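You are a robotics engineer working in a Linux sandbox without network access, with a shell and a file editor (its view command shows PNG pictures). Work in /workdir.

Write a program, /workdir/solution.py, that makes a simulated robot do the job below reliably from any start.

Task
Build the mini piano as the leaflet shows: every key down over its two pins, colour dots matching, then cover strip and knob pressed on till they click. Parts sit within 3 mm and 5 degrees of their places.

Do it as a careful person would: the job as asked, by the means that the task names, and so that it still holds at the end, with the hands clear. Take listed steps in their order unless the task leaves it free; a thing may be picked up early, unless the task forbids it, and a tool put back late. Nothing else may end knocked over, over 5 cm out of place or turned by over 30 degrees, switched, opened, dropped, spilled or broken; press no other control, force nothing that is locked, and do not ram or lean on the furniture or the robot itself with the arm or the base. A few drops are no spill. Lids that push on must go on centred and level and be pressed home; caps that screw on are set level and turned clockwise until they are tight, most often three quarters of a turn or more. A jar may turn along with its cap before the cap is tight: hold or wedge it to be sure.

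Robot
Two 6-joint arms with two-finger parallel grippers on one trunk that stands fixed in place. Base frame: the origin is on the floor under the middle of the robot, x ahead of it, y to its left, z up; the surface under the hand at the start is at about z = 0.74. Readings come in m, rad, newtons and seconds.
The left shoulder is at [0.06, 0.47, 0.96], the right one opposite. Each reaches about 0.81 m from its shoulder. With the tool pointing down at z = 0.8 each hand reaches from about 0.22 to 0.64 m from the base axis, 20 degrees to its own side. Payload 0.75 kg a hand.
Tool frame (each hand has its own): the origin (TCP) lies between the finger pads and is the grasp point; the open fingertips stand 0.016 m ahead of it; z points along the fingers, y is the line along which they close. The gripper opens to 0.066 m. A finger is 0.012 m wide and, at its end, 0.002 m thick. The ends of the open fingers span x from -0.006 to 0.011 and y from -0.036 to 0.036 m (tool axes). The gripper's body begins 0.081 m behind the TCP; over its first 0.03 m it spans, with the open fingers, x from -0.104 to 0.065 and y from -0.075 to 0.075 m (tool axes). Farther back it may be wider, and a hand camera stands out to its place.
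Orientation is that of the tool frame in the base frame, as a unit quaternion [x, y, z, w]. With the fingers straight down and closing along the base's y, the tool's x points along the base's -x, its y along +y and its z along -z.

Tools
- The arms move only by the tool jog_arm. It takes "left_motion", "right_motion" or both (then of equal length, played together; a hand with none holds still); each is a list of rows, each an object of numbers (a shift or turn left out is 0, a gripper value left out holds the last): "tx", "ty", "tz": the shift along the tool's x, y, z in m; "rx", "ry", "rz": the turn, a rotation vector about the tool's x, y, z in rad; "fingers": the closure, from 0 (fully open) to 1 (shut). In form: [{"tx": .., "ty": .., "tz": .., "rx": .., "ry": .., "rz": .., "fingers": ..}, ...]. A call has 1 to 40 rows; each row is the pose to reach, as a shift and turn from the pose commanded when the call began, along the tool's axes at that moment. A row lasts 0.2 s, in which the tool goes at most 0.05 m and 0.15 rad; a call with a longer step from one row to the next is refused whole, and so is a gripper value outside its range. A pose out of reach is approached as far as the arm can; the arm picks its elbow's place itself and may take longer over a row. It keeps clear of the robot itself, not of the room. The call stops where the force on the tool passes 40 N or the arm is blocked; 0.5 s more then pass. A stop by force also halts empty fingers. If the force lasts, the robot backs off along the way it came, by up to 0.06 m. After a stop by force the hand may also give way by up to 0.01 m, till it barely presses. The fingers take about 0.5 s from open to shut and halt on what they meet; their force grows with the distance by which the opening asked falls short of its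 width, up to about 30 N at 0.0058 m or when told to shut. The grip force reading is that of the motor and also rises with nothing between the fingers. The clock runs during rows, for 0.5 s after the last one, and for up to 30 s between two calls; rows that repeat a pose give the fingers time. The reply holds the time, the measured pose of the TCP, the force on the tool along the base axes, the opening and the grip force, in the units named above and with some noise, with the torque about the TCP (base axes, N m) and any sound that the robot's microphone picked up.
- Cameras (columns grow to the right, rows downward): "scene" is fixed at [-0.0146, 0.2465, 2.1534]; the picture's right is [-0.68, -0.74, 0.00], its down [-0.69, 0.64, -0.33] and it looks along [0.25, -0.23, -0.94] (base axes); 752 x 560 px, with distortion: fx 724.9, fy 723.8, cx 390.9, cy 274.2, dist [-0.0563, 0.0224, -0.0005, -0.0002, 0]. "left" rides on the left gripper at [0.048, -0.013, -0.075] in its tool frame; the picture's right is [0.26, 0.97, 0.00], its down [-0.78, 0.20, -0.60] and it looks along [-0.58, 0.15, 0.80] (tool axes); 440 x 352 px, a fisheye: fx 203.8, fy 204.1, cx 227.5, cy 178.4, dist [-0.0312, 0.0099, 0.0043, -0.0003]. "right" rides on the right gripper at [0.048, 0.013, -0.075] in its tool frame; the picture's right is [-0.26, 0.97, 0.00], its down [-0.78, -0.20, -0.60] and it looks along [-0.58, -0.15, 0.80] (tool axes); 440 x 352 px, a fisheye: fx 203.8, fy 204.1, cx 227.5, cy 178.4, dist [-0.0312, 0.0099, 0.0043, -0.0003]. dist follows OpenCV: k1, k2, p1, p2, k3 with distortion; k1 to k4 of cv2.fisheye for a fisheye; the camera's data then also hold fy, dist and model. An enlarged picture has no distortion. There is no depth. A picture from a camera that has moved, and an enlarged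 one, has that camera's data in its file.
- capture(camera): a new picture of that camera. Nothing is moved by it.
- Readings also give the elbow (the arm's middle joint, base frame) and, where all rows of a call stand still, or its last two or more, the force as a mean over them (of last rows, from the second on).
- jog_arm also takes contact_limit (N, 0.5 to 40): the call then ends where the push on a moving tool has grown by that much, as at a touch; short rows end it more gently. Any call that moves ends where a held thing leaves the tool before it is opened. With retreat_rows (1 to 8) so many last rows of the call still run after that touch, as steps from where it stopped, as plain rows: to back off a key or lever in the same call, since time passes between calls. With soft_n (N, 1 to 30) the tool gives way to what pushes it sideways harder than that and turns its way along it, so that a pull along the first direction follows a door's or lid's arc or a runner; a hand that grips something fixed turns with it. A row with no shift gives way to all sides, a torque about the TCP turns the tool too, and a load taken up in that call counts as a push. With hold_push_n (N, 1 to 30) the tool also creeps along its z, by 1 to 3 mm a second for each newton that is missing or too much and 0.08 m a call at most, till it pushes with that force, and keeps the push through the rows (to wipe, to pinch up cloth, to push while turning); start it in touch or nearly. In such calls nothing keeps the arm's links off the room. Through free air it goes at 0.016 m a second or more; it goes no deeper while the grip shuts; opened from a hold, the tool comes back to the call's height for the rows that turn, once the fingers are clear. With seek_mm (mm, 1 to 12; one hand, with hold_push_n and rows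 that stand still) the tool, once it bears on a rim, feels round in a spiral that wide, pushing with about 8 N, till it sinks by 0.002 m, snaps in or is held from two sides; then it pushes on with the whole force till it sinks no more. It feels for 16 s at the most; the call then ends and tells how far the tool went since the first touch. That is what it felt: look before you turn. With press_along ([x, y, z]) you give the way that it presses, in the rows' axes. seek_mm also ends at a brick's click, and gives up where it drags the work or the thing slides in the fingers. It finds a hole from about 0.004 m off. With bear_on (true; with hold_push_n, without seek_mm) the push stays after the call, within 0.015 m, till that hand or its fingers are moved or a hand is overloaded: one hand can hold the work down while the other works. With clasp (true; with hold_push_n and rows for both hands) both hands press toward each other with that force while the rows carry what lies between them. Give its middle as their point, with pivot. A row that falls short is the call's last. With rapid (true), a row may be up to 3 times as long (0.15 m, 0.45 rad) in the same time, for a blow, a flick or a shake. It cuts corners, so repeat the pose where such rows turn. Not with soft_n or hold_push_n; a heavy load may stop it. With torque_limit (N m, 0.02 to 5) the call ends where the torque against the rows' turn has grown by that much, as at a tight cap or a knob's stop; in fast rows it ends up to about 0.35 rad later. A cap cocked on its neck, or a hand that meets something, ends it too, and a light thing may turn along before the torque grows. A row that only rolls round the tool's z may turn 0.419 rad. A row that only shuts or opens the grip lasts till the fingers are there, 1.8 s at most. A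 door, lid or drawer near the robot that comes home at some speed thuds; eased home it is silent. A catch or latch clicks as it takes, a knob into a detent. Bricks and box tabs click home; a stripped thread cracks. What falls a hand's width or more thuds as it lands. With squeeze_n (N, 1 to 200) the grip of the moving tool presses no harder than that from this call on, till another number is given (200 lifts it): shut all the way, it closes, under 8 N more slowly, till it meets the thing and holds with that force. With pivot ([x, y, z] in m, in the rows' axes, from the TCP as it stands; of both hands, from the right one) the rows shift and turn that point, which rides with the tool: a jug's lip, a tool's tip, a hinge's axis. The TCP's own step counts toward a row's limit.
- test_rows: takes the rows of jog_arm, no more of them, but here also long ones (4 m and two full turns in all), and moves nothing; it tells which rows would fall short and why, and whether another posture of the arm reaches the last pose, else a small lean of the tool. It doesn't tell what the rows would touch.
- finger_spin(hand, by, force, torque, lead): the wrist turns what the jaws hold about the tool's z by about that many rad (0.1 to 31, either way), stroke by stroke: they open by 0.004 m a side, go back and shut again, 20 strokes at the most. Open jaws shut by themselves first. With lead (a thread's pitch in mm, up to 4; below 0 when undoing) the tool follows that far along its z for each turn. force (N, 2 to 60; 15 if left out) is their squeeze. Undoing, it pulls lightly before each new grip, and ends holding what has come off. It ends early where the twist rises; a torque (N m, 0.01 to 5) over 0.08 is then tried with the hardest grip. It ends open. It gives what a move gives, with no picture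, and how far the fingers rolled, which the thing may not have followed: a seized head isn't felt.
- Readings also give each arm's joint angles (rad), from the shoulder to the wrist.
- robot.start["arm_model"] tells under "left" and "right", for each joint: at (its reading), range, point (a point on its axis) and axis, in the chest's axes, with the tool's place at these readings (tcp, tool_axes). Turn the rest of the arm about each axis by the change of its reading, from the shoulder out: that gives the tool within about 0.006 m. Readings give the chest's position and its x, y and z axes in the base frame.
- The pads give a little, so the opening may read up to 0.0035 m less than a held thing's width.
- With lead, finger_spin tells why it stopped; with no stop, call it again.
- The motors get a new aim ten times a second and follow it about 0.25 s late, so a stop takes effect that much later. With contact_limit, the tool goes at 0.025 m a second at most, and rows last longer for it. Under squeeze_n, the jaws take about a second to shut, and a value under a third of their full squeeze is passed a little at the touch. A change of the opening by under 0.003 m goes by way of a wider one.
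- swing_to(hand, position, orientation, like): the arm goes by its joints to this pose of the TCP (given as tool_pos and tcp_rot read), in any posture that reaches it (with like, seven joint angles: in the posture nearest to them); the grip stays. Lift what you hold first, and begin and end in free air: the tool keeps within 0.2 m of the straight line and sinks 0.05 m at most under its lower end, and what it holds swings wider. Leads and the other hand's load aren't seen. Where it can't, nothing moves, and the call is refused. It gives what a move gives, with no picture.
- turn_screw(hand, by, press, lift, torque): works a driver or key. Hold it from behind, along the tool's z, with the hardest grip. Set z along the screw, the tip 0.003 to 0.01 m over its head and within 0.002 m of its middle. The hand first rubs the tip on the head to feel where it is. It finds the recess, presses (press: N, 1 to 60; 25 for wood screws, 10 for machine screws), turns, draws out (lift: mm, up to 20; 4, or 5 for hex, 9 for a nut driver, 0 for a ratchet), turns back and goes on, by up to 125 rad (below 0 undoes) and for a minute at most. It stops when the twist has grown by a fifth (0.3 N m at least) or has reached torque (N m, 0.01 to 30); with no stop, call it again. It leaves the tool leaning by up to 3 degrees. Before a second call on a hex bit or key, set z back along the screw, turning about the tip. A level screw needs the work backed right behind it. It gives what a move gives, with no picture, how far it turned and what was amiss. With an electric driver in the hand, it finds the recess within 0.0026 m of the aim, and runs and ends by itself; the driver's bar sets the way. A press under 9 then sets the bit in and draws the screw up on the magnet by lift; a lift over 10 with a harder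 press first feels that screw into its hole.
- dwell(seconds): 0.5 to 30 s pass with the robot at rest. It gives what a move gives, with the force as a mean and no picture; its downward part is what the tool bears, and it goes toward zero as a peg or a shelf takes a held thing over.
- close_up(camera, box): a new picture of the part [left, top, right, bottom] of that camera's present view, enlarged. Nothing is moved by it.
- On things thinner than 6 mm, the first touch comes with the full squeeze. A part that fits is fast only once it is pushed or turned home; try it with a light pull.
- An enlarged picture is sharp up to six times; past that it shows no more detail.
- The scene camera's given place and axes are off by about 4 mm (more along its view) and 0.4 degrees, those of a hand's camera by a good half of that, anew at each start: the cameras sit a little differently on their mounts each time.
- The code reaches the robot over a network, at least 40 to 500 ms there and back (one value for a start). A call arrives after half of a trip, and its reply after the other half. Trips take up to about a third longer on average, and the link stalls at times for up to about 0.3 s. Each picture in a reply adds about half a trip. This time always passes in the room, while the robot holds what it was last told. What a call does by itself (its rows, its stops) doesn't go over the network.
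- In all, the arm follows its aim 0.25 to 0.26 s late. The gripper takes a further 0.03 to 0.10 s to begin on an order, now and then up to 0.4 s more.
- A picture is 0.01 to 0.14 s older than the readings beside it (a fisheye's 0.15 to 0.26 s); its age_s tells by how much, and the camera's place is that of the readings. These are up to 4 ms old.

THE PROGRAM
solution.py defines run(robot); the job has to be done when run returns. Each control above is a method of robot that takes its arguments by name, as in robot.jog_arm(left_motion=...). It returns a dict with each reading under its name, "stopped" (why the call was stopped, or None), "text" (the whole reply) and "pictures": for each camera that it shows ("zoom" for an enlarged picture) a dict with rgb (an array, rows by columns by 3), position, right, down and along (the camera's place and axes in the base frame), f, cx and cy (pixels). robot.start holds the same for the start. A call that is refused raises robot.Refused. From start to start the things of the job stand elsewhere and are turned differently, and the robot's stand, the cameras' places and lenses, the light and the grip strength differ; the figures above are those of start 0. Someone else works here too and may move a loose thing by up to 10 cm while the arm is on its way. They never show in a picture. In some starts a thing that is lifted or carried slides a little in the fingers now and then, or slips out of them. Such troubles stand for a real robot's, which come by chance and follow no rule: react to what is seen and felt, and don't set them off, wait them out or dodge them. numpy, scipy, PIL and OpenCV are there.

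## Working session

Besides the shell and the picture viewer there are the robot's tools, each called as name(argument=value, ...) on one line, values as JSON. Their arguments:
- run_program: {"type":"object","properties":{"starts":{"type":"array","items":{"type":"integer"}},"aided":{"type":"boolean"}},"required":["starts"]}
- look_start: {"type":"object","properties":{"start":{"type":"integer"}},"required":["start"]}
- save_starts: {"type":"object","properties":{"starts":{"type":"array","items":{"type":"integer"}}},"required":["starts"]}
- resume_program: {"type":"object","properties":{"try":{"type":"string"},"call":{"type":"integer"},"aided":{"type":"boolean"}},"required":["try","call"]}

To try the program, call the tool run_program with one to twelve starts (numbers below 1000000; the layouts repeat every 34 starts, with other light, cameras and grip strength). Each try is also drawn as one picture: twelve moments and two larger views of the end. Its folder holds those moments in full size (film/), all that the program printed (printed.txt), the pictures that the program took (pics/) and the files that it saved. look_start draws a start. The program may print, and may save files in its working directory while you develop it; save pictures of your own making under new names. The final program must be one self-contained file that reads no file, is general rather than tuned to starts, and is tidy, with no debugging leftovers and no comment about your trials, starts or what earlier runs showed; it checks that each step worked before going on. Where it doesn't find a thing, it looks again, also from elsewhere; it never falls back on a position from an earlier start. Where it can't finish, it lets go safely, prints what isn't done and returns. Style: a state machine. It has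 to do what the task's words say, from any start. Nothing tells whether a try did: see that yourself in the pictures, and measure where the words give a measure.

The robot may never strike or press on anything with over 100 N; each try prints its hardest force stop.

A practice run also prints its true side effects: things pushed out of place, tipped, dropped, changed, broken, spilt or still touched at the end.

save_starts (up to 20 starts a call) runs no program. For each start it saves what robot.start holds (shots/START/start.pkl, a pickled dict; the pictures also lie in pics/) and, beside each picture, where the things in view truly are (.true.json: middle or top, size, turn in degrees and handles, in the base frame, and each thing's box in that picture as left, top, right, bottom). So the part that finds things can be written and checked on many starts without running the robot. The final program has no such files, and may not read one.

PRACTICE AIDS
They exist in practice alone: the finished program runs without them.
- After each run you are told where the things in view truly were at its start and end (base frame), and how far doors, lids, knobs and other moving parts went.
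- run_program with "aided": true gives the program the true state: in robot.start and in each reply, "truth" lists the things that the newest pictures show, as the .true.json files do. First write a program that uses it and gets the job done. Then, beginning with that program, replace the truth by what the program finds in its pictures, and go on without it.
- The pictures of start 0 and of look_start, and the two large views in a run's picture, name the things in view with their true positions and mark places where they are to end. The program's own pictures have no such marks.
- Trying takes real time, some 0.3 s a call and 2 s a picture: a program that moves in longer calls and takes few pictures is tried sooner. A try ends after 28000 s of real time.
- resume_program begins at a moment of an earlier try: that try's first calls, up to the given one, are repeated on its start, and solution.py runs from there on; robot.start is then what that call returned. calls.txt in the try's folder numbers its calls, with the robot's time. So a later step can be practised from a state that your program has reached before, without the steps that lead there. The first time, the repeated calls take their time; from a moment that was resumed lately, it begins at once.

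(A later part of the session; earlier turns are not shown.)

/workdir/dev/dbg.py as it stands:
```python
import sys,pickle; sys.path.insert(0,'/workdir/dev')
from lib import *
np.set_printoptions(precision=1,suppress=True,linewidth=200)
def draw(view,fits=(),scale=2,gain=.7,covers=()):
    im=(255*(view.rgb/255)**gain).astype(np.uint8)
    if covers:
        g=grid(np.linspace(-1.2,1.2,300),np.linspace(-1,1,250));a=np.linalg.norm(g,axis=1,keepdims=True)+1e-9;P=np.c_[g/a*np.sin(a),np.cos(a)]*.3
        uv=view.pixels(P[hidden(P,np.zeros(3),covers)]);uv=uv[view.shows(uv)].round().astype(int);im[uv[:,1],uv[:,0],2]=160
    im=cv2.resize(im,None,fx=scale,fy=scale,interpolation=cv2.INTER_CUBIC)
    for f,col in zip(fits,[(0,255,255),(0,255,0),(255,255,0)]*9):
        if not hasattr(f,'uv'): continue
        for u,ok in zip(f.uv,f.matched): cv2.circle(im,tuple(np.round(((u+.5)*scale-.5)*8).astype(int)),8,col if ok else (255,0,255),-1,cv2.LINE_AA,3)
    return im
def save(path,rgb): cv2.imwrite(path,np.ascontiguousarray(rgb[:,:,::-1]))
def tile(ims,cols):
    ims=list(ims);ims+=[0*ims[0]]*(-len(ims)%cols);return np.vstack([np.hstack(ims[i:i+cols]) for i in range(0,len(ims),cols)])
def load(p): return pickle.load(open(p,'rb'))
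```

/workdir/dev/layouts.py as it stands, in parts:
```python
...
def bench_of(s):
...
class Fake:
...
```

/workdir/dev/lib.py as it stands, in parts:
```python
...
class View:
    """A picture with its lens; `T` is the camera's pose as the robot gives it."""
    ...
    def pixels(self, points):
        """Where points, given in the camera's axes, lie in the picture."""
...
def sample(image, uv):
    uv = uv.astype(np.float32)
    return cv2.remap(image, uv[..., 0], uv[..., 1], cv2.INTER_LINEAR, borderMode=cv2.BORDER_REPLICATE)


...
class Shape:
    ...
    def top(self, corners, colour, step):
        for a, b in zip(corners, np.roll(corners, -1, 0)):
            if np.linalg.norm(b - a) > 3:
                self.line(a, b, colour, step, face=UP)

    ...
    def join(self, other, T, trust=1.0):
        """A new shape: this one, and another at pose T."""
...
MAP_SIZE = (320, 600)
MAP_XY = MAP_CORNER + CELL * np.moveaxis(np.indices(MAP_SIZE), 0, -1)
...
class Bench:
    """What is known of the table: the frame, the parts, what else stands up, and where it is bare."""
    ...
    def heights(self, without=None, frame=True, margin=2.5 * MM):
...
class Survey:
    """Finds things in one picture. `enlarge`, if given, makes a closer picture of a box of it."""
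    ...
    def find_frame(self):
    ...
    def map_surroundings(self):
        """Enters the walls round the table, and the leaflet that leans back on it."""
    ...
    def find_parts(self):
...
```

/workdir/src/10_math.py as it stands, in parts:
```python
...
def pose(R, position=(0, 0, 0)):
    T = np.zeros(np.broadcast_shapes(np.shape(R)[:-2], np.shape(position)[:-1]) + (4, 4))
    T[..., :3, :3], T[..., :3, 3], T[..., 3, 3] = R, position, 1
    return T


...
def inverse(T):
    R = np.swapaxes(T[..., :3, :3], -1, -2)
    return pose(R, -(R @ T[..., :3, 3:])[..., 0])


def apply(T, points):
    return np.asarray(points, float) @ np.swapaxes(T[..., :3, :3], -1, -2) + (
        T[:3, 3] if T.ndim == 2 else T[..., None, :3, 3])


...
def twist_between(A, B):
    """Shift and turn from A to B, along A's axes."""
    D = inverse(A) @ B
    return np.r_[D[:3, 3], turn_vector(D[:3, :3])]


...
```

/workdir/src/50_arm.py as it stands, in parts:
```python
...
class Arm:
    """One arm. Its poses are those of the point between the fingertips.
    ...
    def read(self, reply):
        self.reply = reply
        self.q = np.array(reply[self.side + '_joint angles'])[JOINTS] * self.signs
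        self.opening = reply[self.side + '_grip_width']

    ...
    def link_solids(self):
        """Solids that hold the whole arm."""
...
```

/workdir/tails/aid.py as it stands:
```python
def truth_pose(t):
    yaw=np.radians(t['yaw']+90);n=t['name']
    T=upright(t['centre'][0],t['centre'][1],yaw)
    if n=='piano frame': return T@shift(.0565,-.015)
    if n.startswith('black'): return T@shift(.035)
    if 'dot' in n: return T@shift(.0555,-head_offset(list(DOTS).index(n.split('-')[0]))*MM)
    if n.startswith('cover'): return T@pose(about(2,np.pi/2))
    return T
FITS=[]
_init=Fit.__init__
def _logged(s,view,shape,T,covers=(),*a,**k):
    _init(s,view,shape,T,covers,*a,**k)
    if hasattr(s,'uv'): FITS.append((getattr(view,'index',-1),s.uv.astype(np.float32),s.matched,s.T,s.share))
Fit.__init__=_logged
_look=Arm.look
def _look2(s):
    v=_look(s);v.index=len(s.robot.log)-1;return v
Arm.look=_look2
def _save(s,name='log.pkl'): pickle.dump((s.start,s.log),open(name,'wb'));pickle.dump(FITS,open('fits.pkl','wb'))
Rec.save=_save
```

run_program(starts=[24,28,3,7,12,19,33,21], aided=true)

```text
start 24: the program ran to its end; ended at 68 s after 85 calls; force stops 0; side effects: none; picture: runs/016_start24/film.png
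truly, at the start (base frame, m): red-dot piano key middle [0.294, 0.101, 0.748], turned -93.0 degrees; orange-dot piano key middle [0.444, -0.344, 0.748], turned -109.0 degrees; yellow-dot piano key middle [0.446, 0.206, 0.748], turned -87.0 degrees; green-dot piano key middle [0.26, 0.252, 0.748], turned -93.0 degrees; teal-dot piano key middle [0.222, -0.5, 0.748], turned 32.0 degrees; blue-dot piano key middle [0.344, 0.031, 0.748], turned -88.0 degrees; purple-dot piano key middle [0.498, 0.077, 0.748], turned -115.0 degrees; pink-dot piano key middle [0.253, -0.343, 0.748], turned -82.0 degrees; black piano key middle [0.319, 0.168, 0.753], turned -52.0 degrees; black piano key middle [0.474, 0.272, 0.753], turned 54.0 degrees; black piano key middle [0.479, 0.149, 0.753], turned -86.0 degrees; black piano key middle [0.328, -0.546, 0.753], turned -131.0 degrees; black piano key middle [0.509, -0.148, 0.753], turned -75.0 degrees; cover strip middle [0.201, -0.147, 0.749], turned -89.0 degrees; volume knob middle [0.444, -0.439, 0.749], turned 165.0 degrees; piano frame middle [0.363, -0.132, 0.768], turned -90.0 degrees
truly, at the end (base frame, m): red-dot piano key middle [0.294, 0.101, 0.748], turned -93.0 degrees; orange-dot piano key middle [0.444, -0.344, 0.748], turned -109.0 degrees; yellow-dot piano key middle [0.446, 0.206, 0.748], turned -87.0 degrees; green-dot piano key middle [0.26, 0.252, 0.748], turned -93.0 degrees; teal-dot piano key middle [0.222, -0.5, 0.748], turned 32.0 degrees; blue-dot piano key middle [0.344, 0.031, 0.748], turned -88.0 degrees; purple-dot piano key middle [0.498, 0.077, 0.748], turned -115.0 degrees; pink-dot piano key middle [0.253, -0.343, 0.748], turned -82.0 degrees; black piano key middle [0.319, 0.168, 0.753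], turned -52.0 degrees; black piano key middle [0.474, 0.272, 0.753], turned 54.0 degrees; black piano key middle [0.479, 0.149, 0.753], turned -86.0 degrees; black piano key middle [0.328, -0.546, 0.753], turned -131.0 degrees; black piano key middle [0.509, -0.148, 0.753], turned -75.0 degrees; cover strip middle [0.201, -0.147, 0.749], turned -89.0 degrees; volume knob middle [0.444, -0.439, 0.749], turned 165.0 degrees; brown mailer right outer wall middle [0.315, 0.494, 0.741], turned to -0.0 degrees (shut 90.0, open 0.0)
truly, parts that move: brown mailer right outer wall turns from 90 (shut) to 0 (open) degrees: -0 at the start, -0 to -0 on the way, -0 at the end
missing []

start 28: the program ran to its end; ended at 58 s after 35 calls; force stops 0; side effects: none; picture: runs/016_start28/film.png
truly, at the start (base frame, m): red-dot piano key middle [0.518, 0.296, 0.748], turned 86.0 degrees; orange-dot piano key middle [0.59, -0.404, 0.748], turned -104.0 degrees; yellow-dot piano key middle [0.564, 0.218, 0.748], turned -65.0 degrees; green-dot piano key middle [0.29, 0.215, 0.748], turned -79.0 degrees; teal-dot piano key middle [0.415, -0.528, 0.748], turned 120.0 degrees; blue-dot piano key middle [0.294, 0.05, 0.748], turned 99.0 degrees; purple-dot piano key middle [0.521, 0.088, 0.748], turned -87.0 degrees; pink-dot piano key middle [0.422, -0.354, 0.748], turned -140.0 degrees; black piano key middle [0.378, 0.151, 0.753], turned -68.0 degrees; black piano key middle [0.433, 0.03, 0.753], turned -102.0 degrees; black piano key middle [0.546, 0.134, 0.753], turned -87.0 degrees; black piano key middle [0.561, -0.198, 0.753], turned -38.0 degrees; black piano key middle [0.545, -0.309, 0.753], turned -102.0 degrees; cover strip middle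 [0.27, -0.121, 0.749], turned -80.0 degrees; volume knob middle [0.257, -0.271, 0.749], turned 73.0 degrees; memory stick box middle [0.285, 0.315, 0.748], turned -8.0 degrees
truly, at the end (base frame, m): orange-dot piano key middle [0.59, -0.404, 0.748], turned -104.0 degrees; yellow-dot piano key middle [0.564, 0.218, 0.748], turned -65.0 degrees; green-dot piano key middle [0.29, 0.215, 0.748], turned -79.0 degrees; teal-dot piano key middle [0.415, -0.528, 0.748], turned 120.0 degrees; blue-dot piano key middle [0.294, 0.05, 0.748], turned 99.0 degrees; purple-dot piano key middle [0.521, 0.088, 0.748], turned -87.0 degrees; pink-dot piano key middle [0.422, -0.354, 0.748], turned -140.0 degrees; black piano key middle [0.378, 0.151, 0.753], turned -68.0 degrees; black piano key middle [0.433, 0.03, 0.753], turned -102.0 degrees; black piano key middle [0.546, 0.134, 0.753], turned -87.0 degrees; black piano key middle [0.561, -0.198, 0.753], turned -38.0 degrees; black piano key middle [0.545, -0.309, 0.753], turned -102.0 degrees; cover strip middle [0.27, -0.121, 0.749], turned -80.0 degrees; volume knob middle [0.257, -0.271, 0.749], turned 73.0 degrees; brown mailer right front ear middle [0.272, 0.51, 0.741], turned to -0.0 degrees (shut 90.0, open 0.0); brown mailer right outer wall middle [0.365, 0.494, 0.741], turned to -0.0 degrees (shut 90.0, open 0.0)
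truly, parts that move: brown mailer right front ear turns from 90 (shut) to 0 (open) degrees: -0 at the start, -0 to -0 on the way, -0 at the end; brown mailer right outer wall turns from 90 (shut) to 0 (open) degrees: -0 at the start, -0 to -0 on the way, -0 at the end
missing ['black key', 'black key', 'red key', 'yellow key', 'green key', 'purple key', 'pink key']

start 3: the program ran to its end; ended at 59 s after 43 calls; force stops 0; side effects: none; picture: runs/016_start3/film.png
truly, at the start (base frame, m): red-dot piano key middle [0.404, 0.162, 0.748], turned -94.0 degrees; orange-dot piano key middle [0.512, -0.361, 0.748], turned 97.0 degrees; yellow-dot piano key middle [0.443, 0.248, 0.748], turned -99.0 degrees; green-dot piano key middle [0.588, 0.286, 0.748], turned -31.0 degrees; teal-dot piano key middle [0.445, -0.479, 0.748], turned 140.0 degrees; blue-dot piano key middle [0.415, 0.097, 0.748], turned -85.0 degrees; purple-dot piano key middle [0.608, 0.185, 0.748], turned -86.0 degrees; pink-dot piano key middle [0.349, -0.365, 0.748], turned -87.0 degrees; black piano key middle [0.288, 0.168, 0.753], turned 164.0 degrees; black piano key middle [0.617, 0.081, 0.753], turned 18.0 degrees; black piano key middle [0.618, -0.019, 0.753], turned -123.0 degrees; black piano key middle [0.33, -0.249, 0.753], turned -29.0 degrees; black piano key middle [0.618, -0.165, 0.753], turned -8.0 degrees; cover strip middle [0.305, -0.06, 0.749], turned -89.0 degrees; volume knob middle [0.564, -0.286, 0.749], turned 142.0 degrees; memory stick box middle [0.335, 0.365, 0.748], turned -8.0 degrees
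truly, at the end (base frame, m): red-dot piano key middle [0.404, 0.162, 0.748], turned -94.0 degrees; orange-dot piano key middle [0.512, -0.361, 0.748], turned 97.0 degrees; yellow-dot piano key middle [0.443, 0.248, 0.748], turned -99.0 degrees; green-dot piano key middle [0.588, 0.286, 0.748], turned -31.0 degrees; teal-dot piano key middle [0.445, -0.479, 0.748], turned 140.0 degrees; blue-dot piano key middle [0.415, 0.097, 0.748], turned -85.0 degrees; purple-dot piano key middle [0.608, 0.185, 0.748], turned -86.0 degrees; pink-dot piano key middle [0.349, -0.365, 0.748], turned -87.0 degrees; black piano key middle [0.288, 0.168, 0.753], turned 164.0 degrees; black piano key middle [0.617, 0.081, 0.753], turned 18.0 degrees; black piano key middle [0.618, -0.019, 0.753], turned -123.0 degrees; black piano key middle [0.33, -0.249, 0.753], turned -29.0 degrees; black piano key middle [0.618, -0.165, 0.753], turned -8.0 degrees; cover strip middle [0.305, -0.06, 0.749], turned -89.0 degrees; volume knob middle [0.564, -0.286, 0.749], turned 142.0 degrees; brown mailer right front ear middle [0.322, 0.56, 0.741], turned to -0.0 degrees (shut 90.0, open 0.0)
truly, parts that move: brown mailer right front ear turns from 90 (shut) to 0 (open) degrees: -0 at the start, -0 to -0 on the way, -0 at the end
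missing []

start 7: the program ran to its end; ended at 45 s after 42 calls; force stops 0; side effects: none; picture: runs/016_start7/film.png
truly, at the start (base frame, m): red-dot piano key middle [0.339, 0.16, 0.748], turned -90.0 degrees; orange-dot piano key middle [0.621, -0.418, 0.748], turned -95.0 degrees; yellow-dot piano key middle [0.639, 0.243, 0.748], turned 87.0 degrees; green-dot piano key middle [0.336, 0.255, 0.748], turned -155.0 degrees; teal-dot piano key middle [0.46, -0.358, 0.748], turned -94.0 degrees; blue-dot piano key middle [0.358, 0.1, 0.748], turned -81.0 degrees; purple-dot piano key middle [0.447, 0.306, 0.748], turned -22.0 degrees; pink-dot piano key middle [0.375, -0.48, 0.748], turned 42.0 degrees; black piano key middle [0.667, 0.199, 0.753], turned -94.0 degrees; black piano key middle [0.516, 0.134, 0.753], turned 115.0 degrees; black piano key middle [0.588, -0.026, 0.753], turned -155.0 degrees; black piano key middle [0.367, -0.28, 0.753], turned 70.0 degrees; black piano key middle [0.484, -0.302, 0.753], turned 77.0 degrees; cover strip middle [0.309, -0.1, 0.749], turned -82.0 degrees; volume knob middle [0.621, -0.179, 0.749], turned 91.0 degrees; piano frame middle [0.463, -0.082, 0.768], turned -90.0 degrees
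truly, at the end (base frame, m): red-dot piano key middle [0.339, 0.16, 0.748], turned -90.0 degrees; orange-dot piano key middle [0.621, -0.418, 0.748], turned -95.0 degrees; yellow-dot piano key middle [0.639, 0.243, 0.748], turned 87.0 degrees; green-dot piano key middle [0.336, 0.255, 0.748], turned -155.0 degrees; teal-dot piano key middle [0.46, -0.358, 0.748], turned -94.0 degrees; blue-dot piano key middle [0.358, 0.1, 0.748], turned -81.0 degrees; purple-dot piano key middle [0.447, 0.306, 0.748], turned -22.0 degrees; pink-dot piano key middle [0.375, -0.48, 0.748], turned 42.0 degrees; black piano key middle [0.667, 0.199, 0.753], turned -94.0 degrees; black piano key middle [0.516, 0.134, 0.753], turned 115.0 degrees; black piano key middle [0.588, -0.026, 0.753], turned -155.0 degrees; black piano key middle [0.367, -0.28, 0.753], turned 70.0 degrees; black piano key middle [0.484, -0.302, 0.753], turned 77.0 degrees; cover strip middle [0.309, -0.1, 0.749], turned -82.0 degrees; volume knob middle [0.621, -0.179, 0.749], turned 91.0 degrees; brown mailer right front ear middle [0.322, 0.56, 0.741], turned to -0.0 degrees (shut 90.0, open 0.0)
truly, parts that move: brown mailer right front ear turns from 90 (shut) to 0 (open) degrees: -0 at the start, -0 to -0 on the way, -0 at the end
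missing ['pink key']

start 12: the program ran to its end; ended at 45 s after 43 calls; force stops 0; side effects: none; picture: runs/016_start12/film.png
truly, at the start (base frame, m): red-dot piano key middle [0.369, 0.153, 0.748], turned -92.0 degrees; orange-dot piano key middle [0.528, -0.353, 0.748], turned -80.0 degrees; yellow-dot piano key middle [0.539, 0.252, 0.748], turned -90.0 degrees; green-dot piano key middle [0.376, 0.275, 0.748], turned -79.0 degrees; teal-dot piano key middle [0.297, -0.427, 0.748], turned 169.0 degrees; blue-dot piano key middle [0.339, 0.092, 0.748], turned -99.0 degrees; purple-dot piano key middle [0.597, 0.144, 0.748], turned 15.0 degrees; pink-dot piano key middle [0.604, -0.461, 0.748], turned -44.0 degrees; black piano key middle [0.441, 0.2, 0.753], turned -97.0 degrees; black piano key middle [0.7, 0.322, 0.753], turned -34.0 degrees; black piano key middle [0.638, -0.059, 0.753], turned -177.0 degrees; black piano key middle [0.52, -0.269, 0.753], turned -52.0 degrees; black piano key middle [0.391, -0.424, 0.753], turned -125.0 degrees; cover strip middle [0.314, -0.147, 0.749], turned -95.0 degrees; volume knob middle [0.584, -0.119, 0.749], turned 115.0 degrees; memory stick box middle [0.335, 0.365, 0.748], turned -8.0 degrees
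truly, at the end (base frame, m): red-dot piano key middle [0.369, 0.153, 0.748], turned -92.0 degrees; orange-dot piano key middle [0.528, -0.353, 0.748], turned -80.0 degrees; yellow-dot piano key middle [0.539, 0.252, 0.748], turned -90.0 degrees; green-dot piano key middle [0.376, 0.275, 0.748], turned -79.0 degrees; teal-dot piano key middle [0.297, -0.427, 0.748], turned 169.0 degrees; blue-dot piano key middle [0.339, 0.092, 0.748], turned -99.0 degrees; purple-dot piano key middle [0.597, 0.144, 0.748], turned 15.0 degrees; pink-dot piano key middle [0.604, -0.461, 0.748], turned -44.0 degrees; black piano key middle [0.441, 0.2, 0.753], turned -97.0 degrees; black piano key middle [0.7, 0.322, 0.753], turned -34.0 degrees; black piano key middle [0.638, -0.059, 0.753], turned -177.0 degrees; black piano key middle [0.52, -0.269, 0.753], turned -52.0 degrees; black piano key middle [0.391, -0.424, 0.753], turned -125.0 degrees; cover strip middle [0.314, -0.147, 0.749], turned -95.0 degrees; volume knob middle [0.584, -0.119, 0.749], turned 115.0 degrees; brown mailer right front ear middle [0.322, 0.56, 0.741], turned to -0.0 degrees (shut 90.0, open 0.0)
truly, parts that move: brown mailer right front ear turns from 90 (shut) to 0 (open) degrees: -0 at the start, -0 to -0 on the way, -0 at the end
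missing []

start 19: the program ran to its end; ended at 41 s after 36 calls; force stops 0; side effects: none; picture: runs/016_start19/film.png
truly, at the start (base frame, m): red-dot piano key middle [0.349, 0.16, 0.748], turned -92.0 degrees; orange-dot piano key middle [0.612, -0.461, 0.748], turned 145.0 degrees; yellow-dot piano key middle [0.652, 0.263, 0.748], turned 173.0 degrees; green-dot piano key middle [0.372, 0.222, 0.748], turned -106.0 degrees; teal-dot piano key middle [0.563, -0.308, 0.748], turned 31.0 degrees; blue-dot piano key middle [0.372, 0.088, 0.748], turned -78.0 degrees; purple-dot piano key middle [0.608, 0.028, 0.748], turned 177.0 degrees; pink-dot piano key middle [0.43, -0.349, 0.748], turned -72.0 degrees; black piano key middle [0.524, 0.333, 0.753], turned -45.0 degrees; black piano key middle [0.612, -0.127, 0.753], turned -94.0 degrees; black piano key middle [0.614, 0.142, 0.753], turned 72.0 degrees; black piano key middle [0.387, -0.26, 0.753], turned -74.0 degrees; black piano key middle [0.648, -0.23, 0.753], turned -178.0 degrees; cover strip middle [0.313, -0.079, 0.749], turned -88.0 degrees; volume knob middle [0.344, -0.469, 0.749], turned 154.0 degrees; piano frame middle [0.463, -0.082, 0.768], turned -90.0 degrees
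truly, at the end (base frame, m): red-dot piano key middle [0.349, 0.16, 0.748], turned -92.0 degrees; orange-dot piano key middle [0.612, -0.461, 0.748], turned 145.0 degrees; yellow-dot piano key middle [0.652, 0.263, 0.748], turned 173.0 degrees; green-dot piano key middle [0.372, 0.222, 0.748], turned -106.0 degrees; teal-dot piano key middle [0.563, -0.308, 0.748], turned 31.0 degrees; blue-dot piano key middle [0.372, 0.088, 0.748], turned -78.0 degrees; purple-dot piano key middle [0.608, 0.028, 0.748], turned 177.0 degrees; pink-dot piano key middle [0.43, -0.349, 0.748], turned -72.0 degrees; black piano key middle [0.524, 0.333, 0.753], turned -45.0 degrees; black piano key middle [0.612, -0.127, 0.753], turned -94.0 degrees; black piano key middle [0.614, 0.142, 0.753], turned 72.0 degrees; black piano key middle [0.387, -0.26, 0.753], turned -74.0 degrees; black piano key middle [0.648, -0.23, 0.753], turned -178.0 degrees; cover strip middle [0.313, -0.079, 0.749], turned -88.0 degrees; volume knob middle [0.344, -0.469, 0.749], turned 154.0 degrees; brown mailer right front ear middle [0.322, 0.56, 0.741], turned to -0.0 degrees (shut 90.0, open 0.0)
truly, parts that move: brown mailer right front ear turns from 90 (shut) to 0 (open) degrees: -0 at the start, -0 to -0 on the way, -0 at the end
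missing ['knob']

start 33: the program ran to its end; ended at 61 s after 40 calls; force stops 0; side effects: none; picture: runs/016_start33/film.png
truly, at the start (base frame, m): red-dot piano key middle [0.346, 0.066, 0.748], turned -75.0 degrees; orange-dot piano key middle [0.619, -0.428, 0.748], turned -97.0 degrees; yellow-dot piano key middle [0.518, 0.202, 0.748], turned 12.0 degrees; green-dot piano key middle [0.45, 0.197, 0.748], turned 0.0 degrees; teal-dot piano key middle [0.353, -0.498, 0.748], turned -125.0 degrees; blue-dot piano key middle [0.345, -0.012, 0.748], turned -92.0 degrees; purple-dot piano key middle [0.607, 0.053, 0.748], turned -99.0 degrees; pink-dot piano key middle [0.321, -0.266, 0.748], turned -10.0 degrees; black piano key middle [0.307, -0.097, 0.753], turned 168.0 degrees; black piano key middle [0.571, -0.017, 0.753], turned -98.0 degrees; black piano key middle [0.632, 0.141, 0.753], turned -122.0 degrees; black piano key middle [0.469, -0.353, 0.753], turned -100.0 degrees; black piano key middle [0.484, -0.415, 0.753], turned 96.0 degrees; cover strip middle [0.599, -0.188, 0.749], turned 98.0 degrees; volume knob middle [0.561, -0.359, 0.749], turned -142.0 degrees; memory stick box middle [0.335, 0.265, 0.748], turned -8.0 degrees
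truly, at the end (base frame, m): red-dot piano key middle [0.346, 0.066, 0.748], turned -75.0 degrees; orange-dot piano key middle [0.619, -0.428, 0.748], turned -97.0 degrees; yellow-dot piano key middle [0.518, 0.202, 0.748], turned 12.0 degrees; green-dot piano key middle [0.45, 0.197, 0.748], turned 0.0 degrees; teal-dot piano key middle [0.353, -0.498, 0.748], turned -125.0 degrees; blue-dot piano key middle [0.345, -0.012, 0.748], turned -92.0 degrees; purple-dot piano key middle [0.607, 0.053, 0.748], turned -99.0 degrees; pink-dot piano key middle [0.321, -0.266, 0.748], turned -10.0 degrees; black piano key middle [0.307, -0.097, 0.753], turned 168.0 degrees; black piano key middle [0.571, -0.017, 0.753], turned -98.0 degrees; black piano key middle [0.632, 0.141, 0.753], turned -122.0 degrees; black piano key middle [0.469, -0.353, 0.753], turned -100.0 degrees; black piano key middle [0.484, -0.415, 0.753], turned 96.0 degrees; cover strip middle [0.599, -0.188, 0.749], turned 98.0 degrees; volume knob middle [0.561, -0.359, 0.749], turned -142.0 degrees; brown mailer right front ear middle [0.322, 0.46, 0.741], turned to -0.0 degrees (shut 90.0, open 0.0)
truly, parts that move: brown mailer right front ear turns from 90 (shut) to 0 (open) degrees: -0 at the start, -0 to -0 on the way, -0 at the end
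missing []

start 21: the program ran to its end; ended at 56 s after 38 calls; force stops 0; side effects: none; picture: runs/016_start21/film.png
truly, at the start (base frame, m): red-dot piano key middle [0.342, 0.107, 0.748], turned 81.0 degrees; orange-dot piano key middle [0.525, -0.372, 0.748], turned -99.0 degrees; yellow-dot piano key middle [0.577, 0.192, 0.748], turned -95.0 degrees; green-dot piano key middle [0.347, 0.247, 0.748], turned -83.0 degrees; teal-dot piano key middle [0.478, -0.49, 0.748], turned 45.0 degrees; blue-dot piano key middle [0.389, 0.04, 0.748], turned -85.0 degrees; purple-dot piano key middle [0.637, 0.121, 0.748], turned -81.0 degrees; pink-dot piano key middle [0.346, -0.353, 0.748], turned -95.0 degrees; black piano key middle [0.414, 0.188, 0.753], turned -104.0 degrees; black piano key middle [0.614, 0.06, 0.753], turned 103.0 degrees; black piano key middle [0.565, 0.28, 0.753], turned -17.0 degrees; black piano key middle [0.379, -0.449, 0.753], turned -154.0 degrees; black piano key middle [0.539, -0.304, 0.753], turned -82.0 degrees; cover strip middle [0.314, -0.192, 0.749], turned -85.0 degrees; volume knob middle [0.641, -0.33, 0.749], turned 20.0 degrees; piano frame middle [0.463, -0.132, 0.768], turned -90.0 degrees
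truly, at the end (base frame, m): red-dot piano key middle [0.342, 0.107, 0.748], turned 81.0 degrees; orange-dot piano key middle [0.525, -0.372, 0.748], turned -99.0 degrees; yellow-dot piano key middle [0.577, 0.192, 0.748], turned -95.0 degrees; green-dot piano key middle [0.347, 0.247, 0.748], turned -83.0 degrees; teal-dot piano key middle [0.478, -0.49, 0.748], turned 45.0 degrees; blue-dot piano key middle [0.389, 0.04, 0.748], turned -85.0 degrees; purple-dot piano key middle [0.637, 0.121, 0.748], turned -81.0 degrees; pink-dot piano key middle [0.346, -0.353, 0.748], turned -95.0 degrees; black piano key middle [0.414, 0.188, 0.753], turned -104.0 degrees; black piano key middle [0.614, 0.06, 0.753], turned 103.0 degrees; black piano key middle [0.565, 0.28, 0.753], turned -17.0 degrees; black piano key middle [0.379, -0.449, 0.753], turned -154.0 degrees; black piano key middle [0.539, -0.304, 0.753], turned -82.0 degrees; cover strip middle [0.314, -0.192, 0.749], turned -85.0 degrees; volume knob middle [0.641, -0.33, 0.749], turned 20.0 degrees; brown mailer right front ear middle [0.322, 0.51, 0.741], turned to -0.0 degrees (shut 90.0, open 0.0)
truly, parts that move: brown mailer right front ear turns from 90 (shut) to 0 (open) degrees: -0 at the start, -0 to -0 on the way, -0 at the end
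missing []
```

```bash
cd /workdir; cat runs/016_start24/probe.txt | cut -c1-330; ls runs/016_start24/pics | grep png | tr '\n' ' '; cat > tmp/det3.py <<'E'
import sys,time; sys.path.insert(0,'/workdir/dev')
from layouts import *
ims=[]
for s in map(int,sys.argv[1:]):
    st,log=load('runs/016_start%d/log.pkl'%s);R=Fake(st);arms=[Arm(R,'left'),Arm(R,'right')]
    i=[k for k,l in enumerate(log) if l[0]=='capture'][0];[a.read(log[i-1][2]) for a in arms]
    v=View(log[i][2]['pictures']['scene']);B=Bench();t0=time.time();Z=[(np.array(l[1]['box']),l[2]['pictures']['zoom']) for l in log if l[0]=='close_up']
    def enlarge(box):
        b,z=min(Z,key=lambda z:abs(z[0]-box).sum());return View(z) if abs(b-box).max()<45 else v
    S=Survey(B,v,v.T,[p@v.T for a in arms for p in a.link_solids()],enlarge);Tr=bench_of(s);M=[];om=S.measure
    def measure(view,camera,shape,poses,*a):
        r=om(view,camera,shape,poses,*a);c=apply(r[1],shape.edges['point'].mean(0));q=min([q for q in Tr.parts if q.pose is not None],key=lambda q:np.linalg.norm(apply(q.pose,q.middle)-c))
        d=np.linalg.norm(apply(q.pose,q.middle)-c);M.append('%s%.2f'%(q.name[:3] if d<.035 else 'X%d:'%len(shape.edges),r[0]));return r
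    S.measure=measure;ok=S.find_frame();S.map_surroundings();S.find_parts()
    print(s,twist_between(Tr.frame,B.frame)[[0,1,5]]*1e3,' '.join(M),'%.0fs'%(time.time()-t0))
    print('   ',' '.join(p.name[:3]+('-' if p.pose is None else '%.0f'%min([np.abs(apply(p.pose@u,p.corners)-apply(q.pose,p.corners)).max()*1e3 for q in Tr.parts for u in p.turns if q.name==p.name and q.pose is not None]+[999])) for p in B.parts))
    uv=v.pixels(apply(inverse(v.T),np.dstack([MAP_XY,np.full(MAP_SIZE,.755)])));im=sample(v.rgb,uv);im[~S.top.seen]//=3;im[...,2][S.top.bare]=200;H=B.heights(margin=0)
    for lv in (.005,.1,.5): cv2.drawContours(im,cv2.findContours((H>lv).astype(np.uint8),1,1)[0],-1,(0,255,0),1)
    ims.append(im[::-1,::-1][:,20:570])
save('tmp/a.png',tile(ims,3))
E
python3 tmp/det3.py 24 28 3 7 12 19 33 21
```

```text
y+ 0.056 0.23 right hand would fall short: row 2 (row 2: the arm would meet the robot's body; short by 0.043 m and 0.0 rad; no clear posture reaches the last pose from here; it does with the tool turned by [0.0, 0.262, 0.0] rad about the base axes)
y+ 0 0.23 right hand would fall short: row 2 (row 2: the arm would meet the robot's body; short by 0.043 m and 0.0 rad; no clear posture reaches the last pose from here; it does with the tool turned by [0.0, 0.262, 0.0] rad about the base axes)
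y- 0.056 0.23 right hand would fall short: row 2 (row 2: the arm would meet the robot's body; short by 0.043 m and 0.0 rad; no clear posture reaches the last pose from here; it does with the tool turned by [-0.192, 0.192, 0.0] rad about the base axes)
y- 0 0.23 right hand would fall short: row 2 (row 2: the arm would meet the robot's body; short by 0.043 m and 0.0 rad; no clear posture reaches the last pose from here; it does with the tool turned by [-0.192, 0.192, 0.0] rad about the base axes)
y+r 0.056 0.21 right hand would fall short: row 2 (row 2: the arm would meet the robot's body; short by 0.075 m and 0.0 rad; no clear posture reaches the last pose from here; it does with the tool turned by [0.0, 0.524, 0.0] rad about the base axes)
y+r 0 0.21 right hand would fall short: row 2 (row 2: the arm would meet the robot's body; short by 0.075 m and 0.0 rad; no clear posture reaches the last pose from here; it does with the tool turned by [0.0, 0.524, 0.0] rad about the base axes)
x- 0.056 0.20 right hand would fall short: row 2 (row 2: the arm would meet the robot's body; short by 0.023 m and 0.0 rad; no clear posture reaches the last pose from here; it does with the tool turned by [-0.192, 0.192, 0.0] rad about the base axes)
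x- 0 0.20 right hand would fall short: row 2 (row 2: the arm would meet the robot's body; short by 0.023 m and 0.0 rad; no clear posture reaches the last pose from here; it does with the tool turned by [-0.192, 0.192, 0.0] rad about the base axes)
000_left.png 000_right.png 000_scene.png 006_scene.png 007_right.png 008_left.png 009_zoom.png 011_zoom.png 012_zoom.png 013_zoom.png 014_zoom.png 015_zoom.png 016_zoom.png 018_zoom.png 019_zoom.png 020_zoom.png 021_zoom.png 022_zoom.png 023_zoom.png 024_zoom.png 025_zoom.png 026_zoom.png 027_zoom.png 028_zoom.png 029_zoom.png 030_zoom.png 032_zoom.png 033_zoom.png 034_zoom.png 035_zoom.png 036_zoom.png 037_zoom.png 038_zoom.png 040_zoom.png 041_zoom.png 042_zoom.png 043_zoom.png 044_zoom.png 045_zoom.png 046_zoom.png 047_zoom.png 048_zoom.png 049_zoom.png 050_zoom.png 089_right.png 092_right.png 24 [-0.4  3.   2.6] X734:0.99 pin1.00 blu1.00 gre1.00 tea0.97 pur1.00 ora1.00 red1.00 yel1.00 X107:0.09 X107:0.35 X107:0.25 X108:0.17 X108:0.27 X107:0.22 X109:0.20 X107:0.21 cov0.66 kno1.00 X48:0.21 X48:0.23 tea0.27 X48:0.44 bla0.94 bla0.94 bla0.95 bla0.88 bla0.92 blu0.44 X520:0.53 X520:0.11 X520:0.21 pur0.55 yel0.29 X520:0.42 X520:0.19 28s
    bla4 bla3 bla3 bla3 bla3 red3 ora3 yel5 gre4 tea3 blu3 pur4 pin3 cov6 kno4
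28 [-9.6  1.1 -2.8] X734:0.96 pin0.13 blu0.98 ora1.00 tea0.99 X107:0.21 X108:0.26 cov0.93 X224:0.31 X224:0.18 X224:0.18 kno1.00 X48:0.21 X48:0.25 X48:0.19 bla0.84 X520:0.43 bla0.92 X520:0.24 X520:0.40 bla0.30 X520:0.18 bla0.88 X520:0.32 kno0.20 bla0.17 kno0.20 X520:0.10 21s
    bla6 bla5 bla6 bla- bla- red- ora7 yel- gre- tea9 blu8 pur- pin- cov8 kno10
3 [ 4.4 -0.9 -2.8] X734:1.00 pin1.00 blu1.00 gre1.00 yel1.00 ora1.00 pur1.00 red1.00 tea1.00 X107:0.13 X107:0.17 X108:0.31 bla0.28 X108:0.28 X109:0.02 X107:0.24 X109:0.15 cov1.00 kno1.00 X48:0.27 X48:0.38 bla0.94 bla0.95 bla0.90 bla0.95 bla0.92 X520:0.33 X520:0.39 X520:0.35 yel0.31 X520:0.36 X520:0.11 X520:0.45 X520:0.58 X520:0.24 25s
    bla5 bla4 bla3 bla4 bla4 red4 ora3 yel5 gre4 tea3 blu5 pur4 pin3 cov5 kno5
7 [-10.7   0.6  -3.3] X734:0.94 blu1.00 pur1.00 tea1.00 gre1.00 red1.00 yel1.00 ora1.00 X107:0.19 X107:0.23 X109:0.24 X109:0.19 X107:0.23 X107:0.14 X109:0.25 cov1.00 kno0.85 X48:0.50 X48:0.29 bla0.96 bla0.89 bla0.82 bla0.95 X520:0.30 X520:0.52 bla0.91 blu0.47 yel0.38 X520:0.50 tea0.78 X520:0.24 X520:0.26 28s
    bla9 bla9 bla11 bla11 bla11 red9 ora12 yel10 gre10 tea11 blu9 pur9 pin- cov11 kno12
12 [-7.3  0.4 -4. ] X734:0.91 pin1.00 pur1.00 blu1.00 tea1.00 yel1.00 gre1.00 ora1.00 red1.00 X107:0.24 X107:0.20 X107:0.13 X109:0.25 X107:0.25 X109:0.21 X109:0.24 cov1.00 kno0.98 X48:0.31 X48:0.31 X48:0.38 bla0.95 bla0.84 bla0.95 bla0.91 bla0.98 X520:0.59 X520:0.28 X520:0.38 X520:0.28 X520:0.65 X520:0.34 X520:0.55 24s
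    bla4 bla5 bla6 bla7 bla9 red5 ora8 yel4 gre5 tea9 blu6 pur6 pin9 cov9 kno8
19 [ 4.8 -9.9  3.3] X734:1.00 tea1.00 pin1.00 gre0.98 blu0.99 pur0.98 yel0.98 ora1.00 red0.98 X107:0.18 bla0.26 X107:0.18 X108:0.23 cov1.00 X48:0.50 X48:0.38 X48:0.25 bla0.86 bla0.73 bla0.92 bla0.92 bla0.74 X520:0.38 X520:0.51 X520:0.25 X520:0.19 X520:0.43 X520:0.52 21s
    bla14 bla11 bla9 bla9 bla9 red13 ora9 yel12 gre13 tea9 blu12 pur11 pin9 cov11 kno-
33 [-8.3  0.4  1.3] X734:1.00 gre1.00 pin1.00 pur1.00 blu1.00 red1.00 yel1.00 ora1.00 tea1.00 X107:0.13 X107:0.36 X109:0.19 X107:0.25 X109:0.09 X109:0.27 X108:0.24 cov1.00 kno1.00 X48:0.34 bla0.97 bla0.93 bla0.93 bla0.91 X520:0.15 X520:0.58 X520:0.38 blu0.73 pur0.38 X520:0.26 X520:0.19 X520:0.23 X520:0.15 24s
    bla9 bla134 bla9 bla8 bla7 red8 ora8 yel9 gre9 tea8 blu8 pur9 pin8 cov9 kno8
21 [5.6 3.4 2.2] X734:1.00 pin1.00 gre1.00 pur1.00 blu1.00 red1.00 ora1.00 yel1.00 tea0.73 X107:0.15 X107:0.16 X109:0.17 X108:0.23 X109:0.19 cov1.00 kno1.00 X48:0.28 X48:0.35 bla0.98 bla0.86 bla0.94 red0.35 bla0.85 X520:0.62 X520:0.44 X520:0.20 X520:0.32 bla0.88 pin0.55 23s
    bla7 bla6 bla7 bla8 bla7 red5 ora7 yel6 gre6 tea10 blu5 pur6 pin6 cov7 kno10
```

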